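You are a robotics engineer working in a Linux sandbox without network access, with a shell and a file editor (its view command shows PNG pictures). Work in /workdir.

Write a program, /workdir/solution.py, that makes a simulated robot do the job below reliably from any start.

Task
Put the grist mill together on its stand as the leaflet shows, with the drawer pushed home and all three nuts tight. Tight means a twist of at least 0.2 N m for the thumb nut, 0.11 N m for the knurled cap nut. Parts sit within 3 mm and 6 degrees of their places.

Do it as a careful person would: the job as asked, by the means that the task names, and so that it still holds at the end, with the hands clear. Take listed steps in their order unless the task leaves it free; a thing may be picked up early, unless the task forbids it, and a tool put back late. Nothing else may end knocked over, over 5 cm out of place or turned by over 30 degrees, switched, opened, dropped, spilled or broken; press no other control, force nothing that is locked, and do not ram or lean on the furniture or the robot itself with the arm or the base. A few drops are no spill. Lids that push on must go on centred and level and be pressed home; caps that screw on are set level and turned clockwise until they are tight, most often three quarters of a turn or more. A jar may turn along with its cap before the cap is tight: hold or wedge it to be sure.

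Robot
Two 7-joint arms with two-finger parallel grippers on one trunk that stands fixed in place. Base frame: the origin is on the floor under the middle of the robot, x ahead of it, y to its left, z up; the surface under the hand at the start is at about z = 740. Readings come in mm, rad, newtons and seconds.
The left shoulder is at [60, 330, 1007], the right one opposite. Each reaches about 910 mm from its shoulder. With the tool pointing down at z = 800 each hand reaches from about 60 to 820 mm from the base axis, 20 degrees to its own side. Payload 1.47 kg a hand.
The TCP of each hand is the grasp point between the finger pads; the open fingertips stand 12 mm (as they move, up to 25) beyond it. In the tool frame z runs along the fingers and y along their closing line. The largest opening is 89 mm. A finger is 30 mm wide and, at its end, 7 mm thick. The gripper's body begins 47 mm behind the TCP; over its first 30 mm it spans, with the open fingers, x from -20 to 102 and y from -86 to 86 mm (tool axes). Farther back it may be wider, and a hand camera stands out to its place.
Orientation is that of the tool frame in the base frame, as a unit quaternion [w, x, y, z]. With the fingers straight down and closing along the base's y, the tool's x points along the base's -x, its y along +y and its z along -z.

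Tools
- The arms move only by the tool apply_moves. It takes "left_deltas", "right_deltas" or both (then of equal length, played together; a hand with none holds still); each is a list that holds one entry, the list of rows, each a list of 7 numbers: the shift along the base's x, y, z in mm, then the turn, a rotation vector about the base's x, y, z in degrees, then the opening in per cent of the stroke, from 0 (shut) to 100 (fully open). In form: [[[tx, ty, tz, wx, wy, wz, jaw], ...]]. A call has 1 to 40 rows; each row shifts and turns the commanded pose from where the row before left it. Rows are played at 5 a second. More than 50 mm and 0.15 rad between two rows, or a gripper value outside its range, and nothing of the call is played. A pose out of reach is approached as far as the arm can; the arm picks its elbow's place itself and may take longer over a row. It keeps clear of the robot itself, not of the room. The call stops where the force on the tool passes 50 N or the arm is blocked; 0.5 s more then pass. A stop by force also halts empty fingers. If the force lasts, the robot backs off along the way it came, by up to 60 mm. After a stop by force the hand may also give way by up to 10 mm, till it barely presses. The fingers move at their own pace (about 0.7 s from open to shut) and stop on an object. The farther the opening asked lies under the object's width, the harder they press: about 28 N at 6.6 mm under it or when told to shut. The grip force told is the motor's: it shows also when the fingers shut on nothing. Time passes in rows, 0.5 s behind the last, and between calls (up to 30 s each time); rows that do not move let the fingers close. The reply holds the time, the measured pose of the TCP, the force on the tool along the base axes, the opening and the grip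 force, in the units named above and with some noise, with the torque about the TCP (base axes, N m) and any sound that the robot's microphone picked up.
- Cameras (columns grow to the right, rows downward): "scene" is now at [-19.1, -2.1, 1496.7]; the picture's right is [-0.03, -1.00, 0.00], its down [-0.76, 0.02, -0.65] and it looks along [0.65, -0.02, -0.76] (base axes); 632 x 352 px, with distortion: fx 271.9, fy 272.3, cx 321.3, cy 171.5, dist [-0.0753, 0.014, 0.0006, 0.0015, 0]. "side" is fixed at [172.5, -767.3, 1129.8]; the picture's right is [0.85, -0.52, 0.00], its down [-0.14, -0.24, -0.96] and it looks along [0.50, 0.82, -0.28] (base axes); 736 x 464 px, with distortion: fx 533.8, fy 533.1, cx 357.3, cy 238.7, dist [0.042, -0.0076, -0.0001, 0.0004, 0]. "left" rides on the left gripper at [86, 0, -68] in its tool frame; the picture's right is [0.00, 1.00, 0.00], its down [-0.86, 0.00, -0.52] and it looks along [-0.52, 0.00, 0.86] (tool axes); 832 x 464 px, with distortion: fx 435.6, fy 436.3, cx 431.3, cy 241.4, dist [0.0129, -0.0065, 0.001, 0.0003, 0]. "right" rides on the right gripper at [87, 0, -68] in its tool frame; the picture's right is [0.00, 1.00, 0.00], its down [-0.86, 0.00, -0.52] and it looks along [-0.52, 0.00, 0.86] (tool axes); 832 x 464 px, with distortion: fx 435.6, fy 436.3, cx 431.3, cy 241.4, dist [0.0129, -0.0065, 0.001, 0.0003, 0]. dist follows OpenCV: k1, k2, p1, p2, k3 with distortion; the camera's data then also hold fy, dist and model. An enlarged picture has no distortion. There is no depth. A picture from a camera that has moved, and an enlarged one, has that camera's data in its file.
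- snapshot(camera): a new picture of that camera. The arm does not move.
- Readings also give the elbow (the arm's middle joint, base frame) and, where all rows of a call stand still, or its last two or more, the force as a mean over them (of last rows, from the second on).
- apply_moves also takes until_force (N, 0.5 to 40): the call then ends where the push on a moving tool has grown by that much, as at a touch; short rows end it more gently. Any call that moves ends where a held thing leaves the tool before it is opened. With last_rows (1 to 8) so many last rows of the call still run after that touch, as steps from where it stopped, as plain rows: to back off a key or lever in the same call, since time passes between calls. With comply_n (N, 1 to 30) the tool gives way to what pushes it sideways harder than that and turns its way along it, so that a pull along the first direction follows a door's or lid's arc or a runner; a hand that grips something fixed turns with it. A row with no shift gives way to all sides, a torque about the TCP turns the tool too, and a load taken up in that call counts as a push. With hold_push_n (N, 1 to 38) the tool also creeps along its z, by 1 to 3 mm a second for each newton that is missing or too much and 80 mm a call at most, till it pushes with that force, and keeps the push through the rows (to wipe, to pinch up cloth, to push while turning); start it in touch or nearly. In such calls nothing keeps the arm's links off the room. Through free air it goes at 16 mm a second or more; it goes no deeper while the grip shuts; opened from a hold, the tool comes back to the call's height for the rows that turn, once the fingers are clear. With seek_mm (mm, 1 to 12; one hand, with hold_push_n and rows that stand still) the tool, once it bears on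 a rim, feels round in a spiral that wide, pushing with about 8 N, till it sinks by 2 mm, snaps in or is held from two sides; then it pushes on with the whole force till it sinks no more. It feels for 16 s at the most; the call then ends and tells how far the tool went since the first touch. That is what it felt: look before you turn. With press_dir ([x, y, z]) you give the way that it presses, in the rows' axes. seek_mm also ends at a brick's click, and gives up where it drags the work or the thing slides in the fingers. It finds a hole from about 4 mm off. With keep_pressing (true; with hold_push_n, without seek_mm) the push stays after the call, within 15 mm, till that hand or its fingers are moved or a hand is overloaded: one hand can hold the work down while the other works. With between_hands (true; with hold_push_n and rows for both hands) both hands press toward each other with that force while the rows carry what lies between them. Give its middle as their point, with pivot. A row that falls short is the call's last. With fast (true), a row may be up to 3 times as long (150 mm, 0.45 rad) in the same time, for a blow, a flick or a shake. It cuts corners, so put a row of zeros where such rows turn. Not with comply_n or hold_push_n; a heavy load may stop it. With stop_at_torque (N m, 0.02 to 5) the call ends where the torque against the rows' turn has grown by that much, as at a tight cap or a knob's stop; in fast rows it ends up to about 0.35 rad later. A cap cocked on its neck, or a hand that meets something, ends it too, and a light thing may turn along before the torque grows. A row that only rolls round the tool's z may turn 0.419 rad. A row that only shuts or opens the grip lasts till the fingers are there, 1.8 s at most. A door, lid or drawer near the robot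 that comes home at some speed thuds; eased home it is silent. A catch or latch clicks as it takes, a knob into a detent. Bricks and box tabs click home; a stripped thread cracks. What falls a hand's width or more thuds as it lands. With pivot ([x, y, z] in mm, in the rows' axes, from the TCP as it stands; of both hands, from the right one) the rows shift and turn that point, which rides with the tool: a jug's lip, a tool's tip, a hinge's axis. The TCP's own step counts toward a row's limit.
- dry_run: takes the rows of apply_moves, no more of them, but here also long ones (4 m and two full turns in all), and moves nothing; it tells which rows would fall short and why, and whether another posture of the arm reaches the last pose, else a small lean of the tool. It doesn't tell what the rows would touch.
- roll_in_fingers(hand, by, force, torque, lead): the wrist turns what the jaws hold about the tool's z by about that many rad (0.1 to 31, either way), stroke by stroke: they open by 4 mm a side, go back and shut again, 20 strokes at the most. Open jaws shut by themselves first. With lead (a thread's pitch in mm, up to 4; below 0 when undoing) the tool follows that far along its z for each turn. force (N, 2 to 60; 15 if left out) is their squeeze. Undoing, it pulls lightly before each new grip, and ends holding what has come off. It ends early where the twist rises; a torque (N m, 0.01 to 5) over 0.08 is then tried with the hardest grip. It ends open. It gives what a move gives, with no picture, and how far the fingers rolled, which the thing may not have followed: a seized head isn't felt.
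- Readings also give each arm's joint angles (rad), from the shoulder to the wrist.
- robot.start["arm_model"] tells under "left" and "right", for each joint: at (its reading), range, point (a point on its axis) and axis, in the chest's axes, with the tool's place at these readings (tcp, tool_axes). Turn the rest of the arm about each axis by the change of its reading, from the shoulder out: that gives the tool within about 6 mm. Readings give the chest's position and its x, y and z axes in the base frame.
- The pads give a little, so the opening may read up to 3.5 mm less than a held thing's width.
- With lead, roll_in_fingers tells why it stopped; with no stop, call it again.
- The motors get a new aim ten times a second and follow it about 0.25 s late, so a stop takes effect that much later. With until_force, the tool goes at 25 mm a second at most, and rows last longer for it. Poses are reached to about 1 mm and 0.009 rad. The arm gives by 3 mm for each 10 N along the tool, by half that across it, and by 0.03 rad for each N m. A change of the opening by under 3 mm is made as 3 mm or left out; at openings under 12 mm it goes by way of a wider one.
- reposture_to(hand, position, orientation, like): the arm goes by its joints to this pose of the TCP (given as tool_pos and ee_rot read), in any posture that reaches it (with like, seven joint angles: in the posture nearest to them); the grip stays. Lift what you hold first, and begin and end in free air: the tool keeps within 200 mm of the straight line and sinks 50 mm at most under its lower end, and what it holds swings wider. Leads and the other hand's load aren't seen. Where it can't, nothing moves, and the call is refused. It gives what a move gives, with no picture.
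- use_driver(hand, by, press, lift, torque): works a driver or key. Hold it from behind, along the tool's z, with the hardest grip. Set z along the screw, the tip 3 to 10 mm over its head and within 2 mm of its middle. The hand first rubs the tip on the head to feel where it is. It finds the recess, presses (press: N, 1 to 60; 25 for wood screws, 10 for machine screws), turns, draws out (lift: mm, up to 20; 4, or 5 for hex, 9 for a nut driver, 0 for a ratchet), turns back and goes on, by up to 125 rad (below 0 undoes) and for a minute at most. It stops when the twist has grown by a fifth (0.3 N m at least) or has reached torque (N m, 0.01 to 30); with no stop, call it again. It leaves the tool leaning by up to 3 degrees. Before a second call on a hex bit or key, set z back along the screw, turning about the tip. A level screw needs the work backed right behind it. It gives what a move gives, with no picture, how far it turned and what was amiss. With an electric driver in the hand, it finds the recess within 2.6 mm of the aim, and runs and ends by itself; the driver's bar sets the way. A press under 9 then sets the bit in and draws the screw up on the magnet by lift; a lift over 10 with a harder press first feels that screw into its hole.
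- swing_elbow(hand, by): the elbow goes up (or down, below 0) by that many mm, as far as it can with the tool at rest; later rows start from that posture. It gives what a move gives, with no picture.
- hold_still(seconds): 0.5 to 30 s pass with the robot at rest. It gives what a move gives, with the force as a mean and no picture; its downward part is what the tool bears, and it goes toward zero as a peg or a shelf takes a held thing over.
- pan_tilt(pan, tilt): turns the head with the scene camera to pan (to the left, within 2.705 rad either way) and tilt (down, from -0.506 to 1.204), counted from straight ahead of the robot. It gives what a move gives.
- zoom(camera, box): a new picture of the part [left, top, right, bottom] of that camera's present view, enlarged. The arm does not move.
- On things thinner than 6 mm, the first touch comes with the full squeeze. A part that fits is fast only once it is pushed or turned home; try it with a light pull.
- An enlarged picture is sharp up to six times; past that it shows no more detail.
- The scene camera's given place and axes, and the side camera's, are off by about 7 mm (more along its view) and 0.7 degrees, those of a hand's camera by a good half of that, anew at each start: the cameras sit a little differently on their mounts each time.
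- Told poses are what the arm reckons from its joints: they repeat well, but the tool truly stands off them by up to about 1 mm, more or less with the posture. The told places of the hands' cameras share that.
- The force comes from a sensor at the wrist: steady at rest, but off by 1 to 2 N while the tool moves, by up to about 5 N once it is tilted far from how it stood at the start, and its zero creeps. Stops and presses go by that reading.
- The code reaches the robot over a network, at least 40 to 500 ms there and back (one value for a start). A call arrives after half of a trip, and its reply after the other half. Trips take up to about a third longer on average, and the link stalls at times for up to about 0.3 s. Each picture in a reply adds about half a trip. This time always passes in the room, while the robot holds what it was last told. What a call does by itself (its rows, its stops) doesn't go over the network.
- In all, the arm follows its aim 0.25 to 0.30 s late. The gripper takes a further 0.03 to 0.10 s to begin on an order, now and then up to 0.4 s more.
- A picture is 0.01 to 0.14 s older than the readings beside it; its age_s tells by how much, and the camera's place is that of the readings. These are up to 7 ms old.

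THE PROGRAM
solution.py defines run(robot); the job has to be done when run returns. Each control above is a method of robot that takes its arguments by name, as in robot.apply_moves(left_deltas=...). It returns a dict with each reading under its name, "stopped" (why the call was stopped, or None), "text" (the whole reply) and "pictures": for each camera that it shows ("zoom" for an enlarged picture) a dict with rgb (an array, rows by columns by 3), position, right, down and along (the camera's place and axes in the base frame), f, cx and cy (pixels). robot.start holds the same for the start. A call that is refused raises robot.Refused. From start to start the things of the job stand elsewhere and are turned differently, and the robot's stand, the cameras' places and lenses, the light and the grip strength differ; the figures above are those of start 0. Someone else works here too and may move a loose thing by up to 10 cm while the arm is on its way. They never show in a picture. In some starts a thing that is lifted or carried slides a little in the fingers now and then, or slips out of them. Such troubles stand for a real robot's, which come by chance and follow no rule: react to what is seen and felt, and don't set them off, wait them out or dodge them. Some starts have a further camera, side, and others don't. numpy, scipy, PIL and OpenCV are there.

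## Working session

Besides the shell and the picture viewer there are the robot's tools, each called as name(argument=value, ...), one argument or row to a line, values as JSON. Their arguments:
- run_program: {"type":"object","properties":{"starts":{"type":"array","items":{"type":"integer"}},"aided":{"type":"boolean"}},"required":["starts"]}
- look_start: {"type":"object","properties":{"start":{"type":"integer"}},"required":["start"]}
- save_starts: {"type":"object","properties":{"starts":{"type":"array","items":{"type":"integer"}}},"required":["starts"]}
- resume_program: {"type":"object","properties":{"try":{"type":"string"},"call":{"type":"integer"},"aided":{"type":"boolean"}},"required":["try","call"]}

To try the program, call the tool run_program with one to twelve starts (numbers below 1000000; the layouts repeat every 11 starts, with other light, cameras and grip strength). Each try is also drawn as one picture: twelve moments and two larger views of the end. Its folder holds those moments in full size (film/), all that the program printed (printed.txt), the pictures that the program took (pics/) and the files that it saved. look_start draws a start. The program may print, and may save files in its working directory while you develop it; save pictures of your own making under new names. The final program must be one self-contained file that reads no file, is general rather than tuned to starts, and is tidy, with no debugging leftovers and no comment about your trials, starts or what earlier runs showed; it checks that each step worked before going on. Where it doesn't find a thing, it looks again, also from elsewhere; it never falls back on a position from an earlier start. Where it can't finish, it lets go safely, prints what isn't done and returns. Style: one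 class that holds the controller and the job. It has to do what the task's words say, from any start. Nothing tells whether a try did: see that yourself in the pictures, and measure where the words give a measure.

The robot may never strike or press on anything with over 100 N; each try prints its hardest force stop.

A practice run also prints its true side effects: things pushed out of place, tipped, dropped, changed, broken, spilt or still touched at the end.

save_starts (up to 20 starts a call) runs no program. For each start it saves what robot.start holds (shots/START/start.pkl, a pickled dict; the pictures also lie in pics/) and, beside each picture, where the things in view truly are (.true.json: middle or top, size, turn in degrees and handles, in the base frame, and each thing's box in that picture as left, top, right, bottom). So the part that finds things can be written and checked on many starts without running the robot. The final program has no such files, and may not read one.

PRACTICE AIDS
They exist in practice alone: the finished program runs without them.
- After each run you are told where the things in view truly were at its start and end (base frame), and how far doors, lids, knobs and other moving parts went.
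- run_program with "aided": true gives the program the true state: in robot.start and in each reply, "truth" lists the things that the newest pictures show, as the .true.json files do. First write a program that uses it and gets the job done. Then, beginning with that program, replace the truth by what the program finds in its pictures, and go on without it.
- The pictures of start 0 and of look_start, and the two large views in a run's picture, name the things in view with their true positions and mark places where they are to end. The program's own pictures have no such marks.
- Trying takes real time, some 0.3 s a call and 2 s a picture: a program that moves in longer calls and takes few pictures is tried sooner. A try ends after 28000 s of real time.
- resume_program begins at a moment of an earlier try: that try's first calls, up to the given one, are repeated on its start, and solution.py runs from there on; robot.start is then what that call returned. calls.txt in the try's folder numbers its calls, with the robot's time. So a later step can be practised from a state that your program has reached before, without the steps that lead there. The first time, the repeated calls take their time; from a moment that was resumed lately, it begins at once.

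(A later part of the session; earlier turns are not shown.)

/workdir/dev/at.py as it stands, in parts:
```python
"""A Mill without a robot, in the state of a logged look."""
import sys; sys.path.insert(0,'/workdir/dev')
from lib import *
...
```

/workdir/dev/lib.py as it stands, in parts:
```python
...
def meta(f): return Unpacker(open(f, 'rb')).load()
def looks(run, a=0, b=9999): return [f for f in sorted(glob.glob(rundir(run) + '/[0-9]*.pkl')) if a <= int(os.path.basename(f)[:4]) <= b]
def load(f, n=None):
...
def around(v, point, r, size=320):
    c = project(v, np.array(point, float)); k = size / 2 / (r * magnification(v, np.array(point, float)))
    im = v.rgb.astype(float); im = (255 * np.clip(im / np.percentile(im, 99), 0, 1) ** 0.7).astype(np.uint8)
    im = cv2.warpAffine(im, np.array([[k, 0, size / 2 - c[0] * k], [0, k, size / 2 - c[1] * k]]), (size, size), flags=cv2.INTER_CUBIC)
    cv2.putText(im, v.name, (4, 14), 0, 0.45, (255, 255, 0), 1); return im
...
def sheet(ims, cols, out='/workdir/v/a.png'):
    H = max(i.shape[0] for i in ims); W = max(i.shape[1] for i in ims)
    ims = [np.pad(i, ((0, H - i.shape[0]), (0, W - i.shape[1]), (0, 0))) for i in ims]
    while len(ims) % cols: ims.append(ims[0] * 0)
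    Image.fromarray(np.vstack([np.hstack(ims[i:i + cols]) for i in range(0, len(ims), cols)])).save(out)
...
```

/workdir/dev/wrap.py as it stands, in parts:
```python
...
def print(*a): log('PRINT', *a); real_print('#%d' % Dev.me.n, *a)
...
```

```bash
cd /workdir && awk '/==== fit the upper bush/{f=1} f' runs/029_start82/log.txt | awk '/== fetched bush/{f=1} f' | grep -v "look\|TRUTH\|apply .\[0. 0. 0. 0. 0. 0.\]  " | sed 's/ j7 .*\]$//' | cut -c1-200 | head -90
```

```text
== fetched bush left lean -10 cost 1.2 width 21.9
#567 t1439 repos l  -> [ 578.1 -150.4  942.6] w21.2 F[0.5, -0.3, 0.3]
#568 t1441 repos l  -> [679.3  18.8 987.1] w21.2 F[0.6, 0.4, 0.5]
    fit bush 0.72 d [ 0. -0. -0.] r[ 0. -0. -0.]
    fit bush 0.73 d [ 0.   0.  -0.1] r[ 0.1 -0.   0. ]
    fit bush 0.73 d [ 0.   0.1 -0.1] r[ 0.1 -0.   0. ]
    fit stand 0.81 d [ 0.1 -0.  -0. ] r[-0. -0.  0.]
#571 t1444 apply l[-0.   0.  -7.4 -0.   0.   0.2]  -> [678.7  18.1 979.2] w21.2 F[0.5, -0.2, 0.5] j7 -0.91 
#572 t1448 apply l[  0.    0.  -55.7   0.    0.    0. ] until_f=7 -> [678.7  18.  926.1] w21.2 F[-1.4, 0.5, 3.6] j7 -0.93 
#573 t1449 apply l[0.  0.  2.3 0.  0.  0. ]  -> [678.7  17.9 926.1] w21.2 F[0.5, -0.4, 1.0] j7 -0.93 
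#575 t1452 apply l[0. 0. 5. 0. 0. 0.] until_f=8 -> [678.2  17.8 931.7] w25.6 F[0.5, 0.0, 0.4] j7 -0.93 
#577 t1454 apply l[0. 0. 8. 0. 0. 0.] until_f=8 -> [678.3  18.  938.6] w28.4 F[0.4, 0.0, 0.4] j7 -0.93 
#579 t1458 apply l[ 0.  0. 37.  0.  0.  0.] until_f=8 -> [678.8  17.8 976.5] w35.6 F[0.3, -0.3, 0.3] j7 -0.91 
    fit bush 0.89 d [ 0.1 -0.2  0. ] r[ 0.  0. -0.]
==== fit the crank (call 581)
#583 t1467 repos l  -> [501.  255.  876.2] w27.6 F[0.8, 0.0, 0.4]
#584 t1469 repos l  -> [501.5 254.9 826.6] w27.6 F[0.7, 0.1, 0.4]
    fit crank 0.76 d [ 0.   0.2 -0. ] r[ 0.  -0.  -0.4]
#587 t1472 apply l[  0.9   0.2 -10.    0.    0.   -0.4]  -> [502.6 255.2 816.5] w27.6 F[0.8, 0.0, 0.1] j7 1.99 
#588 t1475 apply l[  0.   0. -50.   0.   0.   0.] until_f=6 -> [502.5 254.8 766. ] w27.6 F[0.6, 0.0, 0.2] j7 2.00 
    fit crank 0.74 d [ 0.3 -0.  -0. ] r[0.  0.  0.6]
#592 t1482 apply l[ 0.  0. 60.  0.  0.  0.] until_f=12 -> [502.2 255.6 826.9] w14.0 F[0.6, 0.2, -0.8] j7 2.00 
== fetched crank left lean 0 cost 0.4 width 14.0
#593 t1489 repos l  -> [ 563.4   55.  1015.8] w14.0 F[0.6, 0.1, -0.7]
#594 t1491 repos l  -> [652.1   5.9 975.9] w14.0 F[0.4, 0.5, -0.7]
    fit crank 0.74 d [-0.1 -0.  -0.1] r[-0.   0.1 -0.1]
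    fit crank 0.81 d [-0.1 -0.  -0.1] r[0.  0.1 0.4]
    fit crank 0.81 d [-0.3 -0.2  0. ] r[-0.1  0.3  0.4]
    fit stand 0.72 d [-0.4  0.1 -0. ] r[ 0.   0.  -0.1]
#597 t1494 apply l[-0.2  0.2 -7.3  0.  -0.  -0.1]  -> [651.1   6.2 968.9] w14.0 F[0.7, 0.1, -0.7] j7 -2.15 
#598 t1497 apply l[  0.    0.  -30.8   0.    0.    0. ] until_f=4 -> [652.2   5.8 941.3] w14.0 F[0.5, -0.1, 0.5] j7 -2.15 stopped in row 7 (left hand): TOUCH
#601 t1501 apply l[0. 0. 5. 0. 0. 0.] until_f=8 -> [651.2   6.5 946.5] w17.2 F[0.5, 0.1, 0.1] j7 -2.15 
#603 t1504 apply l[0. 0. 8. 0. 0. 0.] until_f=8 -> [651.2   6.6 954.2] w21.2 F[0.5, 0.0, 0.3] j7 -2.15 
#605 t1507 apply l[ 0.  0. 17.  0.  0.  0.] until_f=8 -> [651.4   6.7 971.2] w28.4 F[0.5, 0.0, 0.1] j7 -2.15 
    fit crank 0.52 d [-0.2 -0.1 -0. ] r[ 0.   0.  -0.5]
==== fit the cap nut (call 607)
#608 t1512 repos l  -> [ 517.6  248.6 1161.5] w28.4 F[0.3, -0.2, 0.3]
#609 t1514 repos l  -> [ 300.1  359.7 1099.5] w28.4 F[0.6, -0.5, 1.0]
#611 t1519 repos r  -> [ 652.2 -422.3  830.9] w36.0 F[0.2, -0.2, -0.5]
    fit cap 0.84 d [-0.  -0.2  0. ] r[ 0. -0.  0.]
#614 t1523 apply r[ -1.4  -0.2 -10.    0.    0.   -0. ]  -> [ 650.  -422.7  820.2] w36.0 F[0.1, -0.1, -0.7] j7 1.72 
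#615 t1526 apply r[  0.   0. -50.   0.   0.   0.] until_f=6 -> [ 650.6 -422.4  770. ] w36.0 F[0.2, -0.2, -0.6] j7 1.74 
    fit cap 0.89 d [-0.2 -0.3  0. ] r[-0. -0. -0.]
#619 t1533 apply r[ 0.  0. 60.  0.  0.  0.] until_f=12 -> [ 649.9 -422.8  830.2] w20.8 F[0.1, -0.2, -0.8] j7 1.73 
== fetched cap right lean -10 cost 0.8 width 22.0
#620 t1536 repos r  -> [ 673.9   21.  1031.7] w20.8 F[0.2, -0.1, -1.1]
#621 t1538 repos r  -> [674.8  20.  981.1] w20.8 F[0.4, -0.3, -0.8]
    fit cap 0.81 d [-0.1 -0.  -0.1] r[ 0.  -0.1  0. ]
    fit cap 0.82 d [ 0.  -0.1 -0.3] r[ 0. -1. -0.]
    fit cap 0.86 d [-1.2  0.  -1.7] r[0.1 0.3 0. ]
    fit stand 0.80 d [0.5 0.1 0. ] r[ 0. -0. -0.]
#624 t1542 apply r[ 0.1  0.2 -7.1  0.1  0.2 -0.2]  -> [675.   20.2 973.4] w20.8 F[0.6, -0.4, -0.7] j7 0.56 
#625 t1543 apply r[  0.    0.  -14.7   0.    0.    0. ] until_f=7 -> [676.1  20.5 965. ] w20.8 F[0.7, -0.6, 5.0] j7 0.56 
#626 t1551 apply r[0. 0. 0. 0. 0. 0.] hold_pu=8,seek_mm=3,press_d=[0, 0, -1] -> [676.3  21.1 958.8] w20.8 F[0.5, -1.0, 0.4] j7 0.57 stopped in row 3 (right hand): it sank and bears again, or is held f
     TEXT ['the right tool went since the first touch: [0.3, 0.6, -6.0]']
#629 t1555 apply r[0. 0. 5. 0. 0. 0.] until_f=8 -> [676.3  20.8 963.8] w25.2 F[0.5, -0.1, -0.5] j7 0.57 
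#631 t1558 apply r[0. 0. 8. 0. 0. 0.] until_f=8 -> [676.3  20.8 971.5] w29.1 F[0.5, -0.3, -0.8] j7 0.56 
#633 t1561 apply r[ 0.  0. 17.  0.  0.  0.] until_f=8 -> [676.4  21.  988.9] w36.4 F[0.4, -0.3, -0.5] j7 0.56 
    fit cap 0.88 d [-0.  -0.2 -0. ] r[ 0. -0.  0.]
#636 t1567 repos r  -> [ 534.6 -245.9 1172.7] w36.4 F[0.5, -0.2, -0.3]
#637 t1569 repos r  -> [ 300.7 -359.3 1100.2] w36.4 F[1.0, -0.2, -0.4]
#638 t1573 repos l  -> [ 639.2   21.  1043.2] w28.4 F[0.6, -0.8, 1.0]
    fit crank 0.50 d [ 1.1  0.9 -0. ] r[ 2.4 -3.2 -0.4]
#641 t1580 repos l  -> [ 300.3  359.7 1100.3] w28.4 F[0.4, -0.6, 0.8]
#643 t1585 repos r  -> [ 556.3 -254.6 1125.4] w60.4 F[0.3, -0.1, -0.2]
#644 t1587 repos r  -> [552.  -70.4 949.3] w60.4 F[0.6, -0.2, -0.3]
#645 t1591 apply r[56.5 40.8 -6.1  0.  -0.   0. ] until_f=6 -> [608.4 -30.  943.5] w60.4 F[0.4, -0.3, -0.3] j7 -1.41 
#648 t1596 repos l  -> [ 523.2  251.3 1174.3] w36.4 F[-0.3, -0.3, 0.5]
#649 t1599 repos l  -> [677.5  23.3 997.7] w36.4 F[0.3, -0.2, 0.0]
#650 t1602 apply l[  0.8  -2.7 -41.6   6.9   1.9   0.2] until_f=6 -> [678.1  20.5 956.7] w36.4 F[0.4, 0.2, 0.0] j7 0.05 
#651 t1652 roll_ l by=14,force=15,torque=0.2,lead=1.0 -> [677.4  21.1 953.3] w33.2 F[0.6, 0.2, 0.0] j7 -1.34 
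     TEXT ['fingers rolled: 13.998', 'strokes: 6']
#653 t1658 apply l[ 0.7 -0.6  3.8  0.1  0.8 82.7] until_f=6 -> [678.1  21.  956.2] w36.0 F[0.5, 0.2, 0.1] j7 0.05 
#654 t1709 roll_ l by=14,force=15,torque=0.2,lead=1.0 -> [677.   21.2 955.6] w33.2 F[0.7, 0.3, 0.0] j7 -1.34 
     TEXT ['fingers rolled: 13.998', 'strokes: 6']
#656 t1714 apply l[ 1.1 -0.7  1.5  0.2  0.3 82.4] until_f=6 -> [677.5  19.9 956.4] w36.0 F[0.7, 0.2, 0.0] j7 0.06 
#657 t1780 roll_ l by=14,force=15,torque=0.2,lead=1.0 -> [676.7  22.6 955.7] w33.2 F[0.9, 0.5, 0.1] j7 -2.03 the twist at the wrist rose to the torque asked for
     TEXT ['fingers rolled: 12.182', 'strokes: 9']
#660 t1786 apply l[ 0.6  0.7 43.  -7.5 -2.8 -0. ] until_f=15 -> [677.4  22.9 999.4] w44.0 F[0.4, -0.2, 0.3] j7 -2.04 
    fit cap 0.82 d [ 0.1 -0.2  0. ] r[ 0. -0. -0.]
#665 t1795 apply r[-56.5 -40.8   6.1  -0.    0.   -0. ] until_f=15 -> [551.7 -71.  949.3] w67.7 F[0.7, -0.3, -0.3] j7 -1.39 
==== turn the crank to its place (call 665)
#666 t1798 repos r  -> [ 490.6 -309.3 1266.7] w67.7 F[0.7, -0.5, -0.3]
#667 t1800 repos r  -> [ 299.8 -359.6 1100. ] w67.7 F[0.3, -0.3, -0.3]
#668 t1805 repos l  -> [ 639.7   20.4 1042.8] w44.0 F[0.6, -0.7, 0.8]
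    fit crank 0.72 d [ 1.   2.4 -0. ] r[ 2.2 -3.4  1.4]
#672 t1812 repos l  -> [677.7  22.8 999. ] w36.0 F[0.7, 0.1, 0.2]
#673 t1815 apply l[  0.8  -2.7 -41.6   6.9   1.9  -0.2] until_f=6 -> [678.4  20.6 957.1] w36.0 F[0.7, 0.4, 0.0] j7 1.77 
#675 t1818 apply l[   0.     0.     0.     0.4   -1.3 -100. ] stop_at=0.15 -> [676.8  20.9 957.1] w20.8 F[0.5, 0.7, 0.3] j7 1.60 stopped in row 4 (left hand): the torque grew by the amount asked; the 
#676 t1819 apply l[   0.     0.     0.     0.2   -1.1 -100. ] stop_at=0.15 -> [676.3  21.  957.1] w20.8 F[-0.4, 1.5, 0.0] j7 1.58 stopped in row 2 (left hand): the torque grew by the amount asked; the
```

```bash
cd /workdir && export OMP_NUM_THREADS=1 OPENBLAS_NUM_THREADS=1; cat > /tmp/t24.py <<'E'
import sys; sys.path.insert(0,'/workdir/dev')
from at import *
ims=[]
for f in looks('029_82',560,690):
    p=meta(f); T=[]
    for t in p['truth']:
        c=np.array(t['centre'])
        if np.hypot(*(c[:2]-[678,20]))<50 and any(k in t['name'] for k in ('bush','spindle','crank','cap','bar')): T.append('%s%s t%d'%(t['name'].split()[-1],c.astype(int).tolist(),t['tilt']))
    print(p['n'],' '.join(T).replace(', ',','))
    if p['n'] in (607,635,640,662,670): ims.append(around(load(f),[678,20,915],60,380))
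sheet(ims,5)
E
python3 /tmp/t24.py; for d in runs/02[679]_*; do echo -n "$(basename $d): "; awk '/==== fit the cap nut/,/==== turn the crank/' $d/log.txt | grep -o "fingers rolled.*" | tr -d "'" | sed 's/fingers rolled: //; s/, strokes: /\//; s/]//' | tr '\n' ' '; awk '/==== fit the cap nut/,/==== turn the crank/' $d/log.txt | grep "roll_" | tail -1 | grep -o "\-> .*F[^]]*]"; done; ls runs/029_start82/film
```

```text
560 bush[678,19,806] t0 spindle[678,19,867] t0 bar[678,19,894] t0
565 bush[678,19,806] t0 spindle[678,19,867] t0 bar[678,19,894] t0
570 bush[678,20,958] t0 bush[678,19,806] t0 spindle[678,19,867] t0 bar[678,19,894] t0
581 bush[678,19,898] t0 bush[678,19,806] t0 spindle[678,19,867] t0 bar[678,19,894] t0
586 bush[678,19,898] t0 bush[678,19,806] t0 spindle[678,19,867] t0 bar[678,19,894] t0
591 bush[678,19,898] t0 bush[678,19,806] t0 spindle[678,19,867] t0 bar[678,19,894] t0
596 bush[678,19,898] t0 bush[678,19,806] t0 spindle[678,19,867] t0 bar[678,19,894] t0 crank[647,3,969] t0
607 bush[677,19,898] t0 bush[678,19,806] t0 spindle[677,19,867] t1 bar[678,19,894] t0 crank[644,3,932] t6
613 bush[677,19,898] t0 bush[678,19,806] t0 spindle[677,19,867] t1 bar[678,19,894] t0 crank[644,3,932] t6
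618 bush[677,19,898] t0 bush[678,19,806] t0 spindle[677,19,867] t1 bar[678,19,894] t0 crank[644,3,932] t6
623 bush[677,19,898] t0 bush[678,19,806] t0 spindle[677,19,867] t1 bar[678,19,894] t0 crank[644,3,932] t6
635 bush[677,19,898] t0 bush[678,20,806] t0 spindle[677,19,867] t1 bar[678,19,894] t0 crank[647,-2,932] t6
640 bush[677,19,898] t0 bush[678,20,806] t0 spindle[677,19,867] t1 bar[678,19,894] t0 crank[647,-2,932] t6
662 bush[677,23,906] t4 bush[677,24,806] t0 spindle[677,23,867] t0 bar[677,20,894] t0 crank[649,2,935] t0
670 bush[677,23,906] t4 bush[677,24,806] t0 spindle[677,23,867] t0 bar[677,20,894] t0 crank[647,4,935] t0
681 bush[677,23,906] t4 bush[677,24,806] t1 spindle[677,23,867] t0 bar[677,20,894] t0 crank[647,5,935] t0
026_start51: 13.998/6 13.998/6 12.235/9 -> [628.2 -31.2 954.3] w33.3 F[-1.2, 0.8, -0.7]
026_start52: 026_start54: 13.998/6 13.998/6 10.245/7 -> [625.9 -82.  955.2] w33.2 F[0.4, 0.0, 0.6]
026_start56: 13.998/6 13.998/6 12.863/9 -> [627.3 -31.8 954.9] w33.6 F[-0.3, 0.4, 0.2]
026_start58: 13.998/6 13.998/6 11.833/9 -> [675.2  19.2 953.8] w33.1 F[-0.6, -0.7, 0.2]
026_start60: 13.998/6 13.998/6 10.071/6 -> [676.   19.3 955.3] w33.2 F[0.1, -1.0, -0.4]
026_start61: 13.998/6 13.998/6 11.746/9 -> [626.9 -31.5 955. ] w32.0 F[0.6, -1.1, -0.1]
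026_start63: 026_start64: 13.998/6 13.998/6 12.409/8 0.262/2 -> [628.9  69.2 955.5] w32.7 F[0.0, 0.3, 0.4]
026_start65: 13.998/6 13.998/6 12.758/8 -> [626.9 -80.9 950.9] w32.0 F[-0.3, -0.5, -0.6]
027_start52: 13.998/6 13.998/6 13.456/9 -> [625.5 -29.4 953.4] w33.7 F[0.3, 0.0, 0.2]
027_start63: 13.998/6 13.998/6 12.846/8 -> [627.  -31.6 954.7] w33.1 F[0.1, -0.6, -0.9]
027_start68: 13.998/6 13.998/6 11.764/9 -> [625.9 -31.3 954.5] w33.1 F[-0.4, 0.3, 0.3]
027_start69: 13.998/6 13.998/6 13.334/9 -> [676.8  18.2 955. ] w33.2 F[-0.7, -0.1, 0.0]
027_start70: 13.998/6 13.998/6 11.851/8 0.192/2 -> [628.5 -81.2 956.1] w32.0 F[-0.5, 0.9, 0.0]
027_start71: 13.998/6 13.998/6 12.06/8 0.471/2 -> [678.3  20.8 956.5] w33.2 F[0.3, -0.4, 0.2]
027_start72: 13.998/6 13.998/6 11.764/9 -> [626.4 -30.5 954.9] w33.2 F[-0.6, 0.5, 1.0]
027_start73: 027_start74: 13.998/6 13.998/6 12.741/8 -> [625.7 -30.7 955.8] w33.3 F[-0.1, 0.1, 0.8]
027_start75: 13.998/6 13.998/6 12.758/8 -> [629.1  68.6 954.4] w33.3 F[-0.5, -0.7, -0.9]
029_start76: 13.998/6 13.998/6 12.374/9 -> [625.9 -82.1 955.4] w33.2 F[0.0, 1.9, 0.2]
029_start77: 13.998/6 13.998/6 9.844/6 -> [627.3 -29.9 955.2] w33.7 F[0.9, 0.5, 0.3]
029_start78: 13.998/6 13.998/6 12.374/9 -> [627.4 -29.6 954.5] w33.3 F[0.1, 0.1, -0.4]
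029_start79: 029_start80: 13.998/6 13.998/6 10.21/6 -> [676.7  20.  954.8] w33.2 F[0.4, -0.4, 0.5]
029_start81: 13.998/6 13.998/6 11.833/9 0.175/2 -> [629.2 -80.3 956.1] w33.2 F[-1.0, 0.8, 0.5]
029_start82: 13.998/6 13.998/6 12.182/9 -> [676.7  22.6 955.7] w33.2 F[0.9, 0.5, 0.1]
029_start83: 13.998/6 13.998/6 13.439/8 0.175/2 -> [626.3 -30.8 954.7] w33.6 F[0.5, -0.5, 0.6]
029_start84: 13.998/6 13.998/6 12.741/8 0.175/2 -> [628.  -29.1 957. ] w33.1 F[0.2, -1.0, 0.1]
029_start86: 13.998/6 13.998/6 12.339/8 -> [626.8  69.6 951.1] w33.2 F[0.6, -0.4, -0.1]
00_0s.png
01_49s.png
02_99s.png
03_232s.png
04_360s.png
05_552s.png
06_757s.png
07_935s.png
08_1177s.png
09_1709s.png
10_2105s.png
11_2483s.png
```

View /workdir/v/a.png

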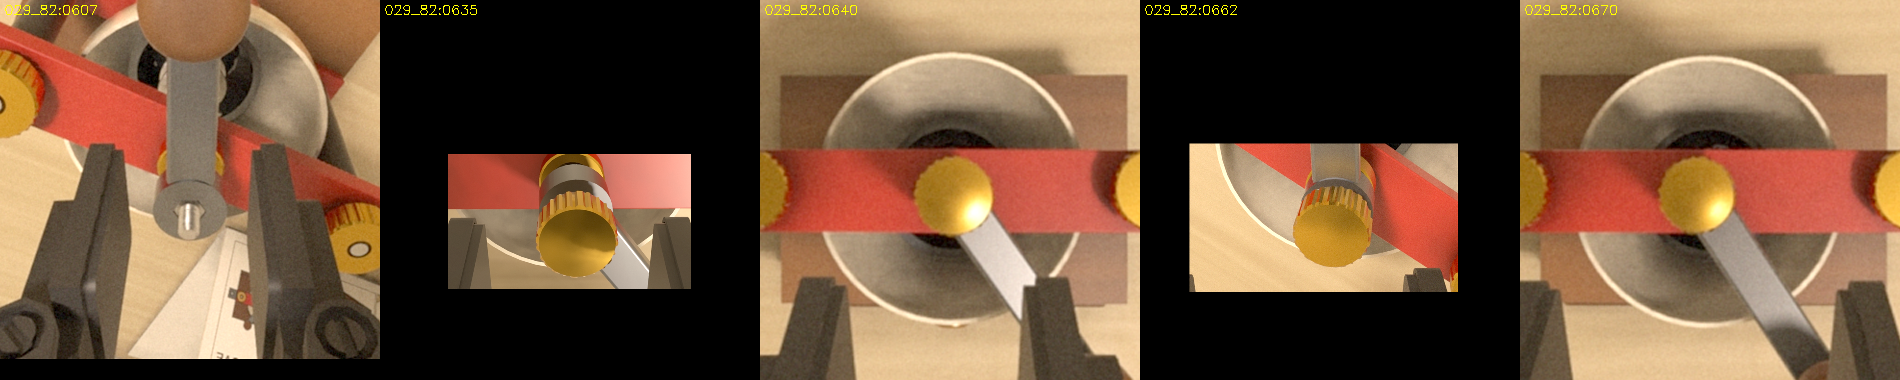

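```bash
cd /workdir; ls; ls src dev runs | head -120; wc -l src/*
```

```text
dev
old
pics
runs
shots
solution.py
src
start0
v
dev:
at.py
base.py
base2.py
build.sh
cal0.pkl
ctx.sh
det.py
drops.py
dry.py
ed.py
exp1.py
exp2.py
exp3.py
exp4.py
exp5.py
exp6.py
exp7.py
exp8.py
exp9.py
geo.py
kin.py
layout0.pk
layout1.pk
layout10.pk
layout2.pk
layout3.pk
layout4.pk
layout5.pk
layout6.pk
layout7.pk
layout8.pk
lib.py
m1.py
m2.py
memwatch.sh
mont.py
names.py
one.py
ortho.py
show_pin.py
state.py
state.sh
t_crank.py
t_crank2.py
t_ex.py
t_load.py
t_mech.py
t_pin.py
t_sus.py
tools.py
vis.py
wrap.py

runs:
002_start0
003_start0
004_start0
005_start0
006_start0
007_start0
007_start1
007_start10
007_start2
007_start3
007_start4
007_start5
007_start6
007_start7
007_start8
007_start9
009_start0
010_start0
011_start0
012_start0
013_start0
014_start0
015_start0
016_start11
016_start12
016_start13
016_start14
016_start15
016_start16
016_start17
016_start18
016_start19
016_start20
016_start21
017_start0
017_start5
018_start23
018_start24
018_start25
018_start26
018_start27
018_start28
018_start29
018_start30
018_start31
018_start32
018_start33
018_start34
019_start35
019_start36
019_start37
019_start38
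019_start39
019_start40
019_start41
019_start42
019_start43
019_start44
020_start0
020_start1
021_start45
021_start46
022_start45
023_start46
023_start47
   169 src/a_geo.py
   132 src/b_solids.py
   176 src/c_models.py
   176 src/d_vision.py
   211 src/e_plan.py
   193 src/f_find.py
   331 src/g_mill.py
   547 src/h_job.py
     4 src/z_run.py
  1939 total
```

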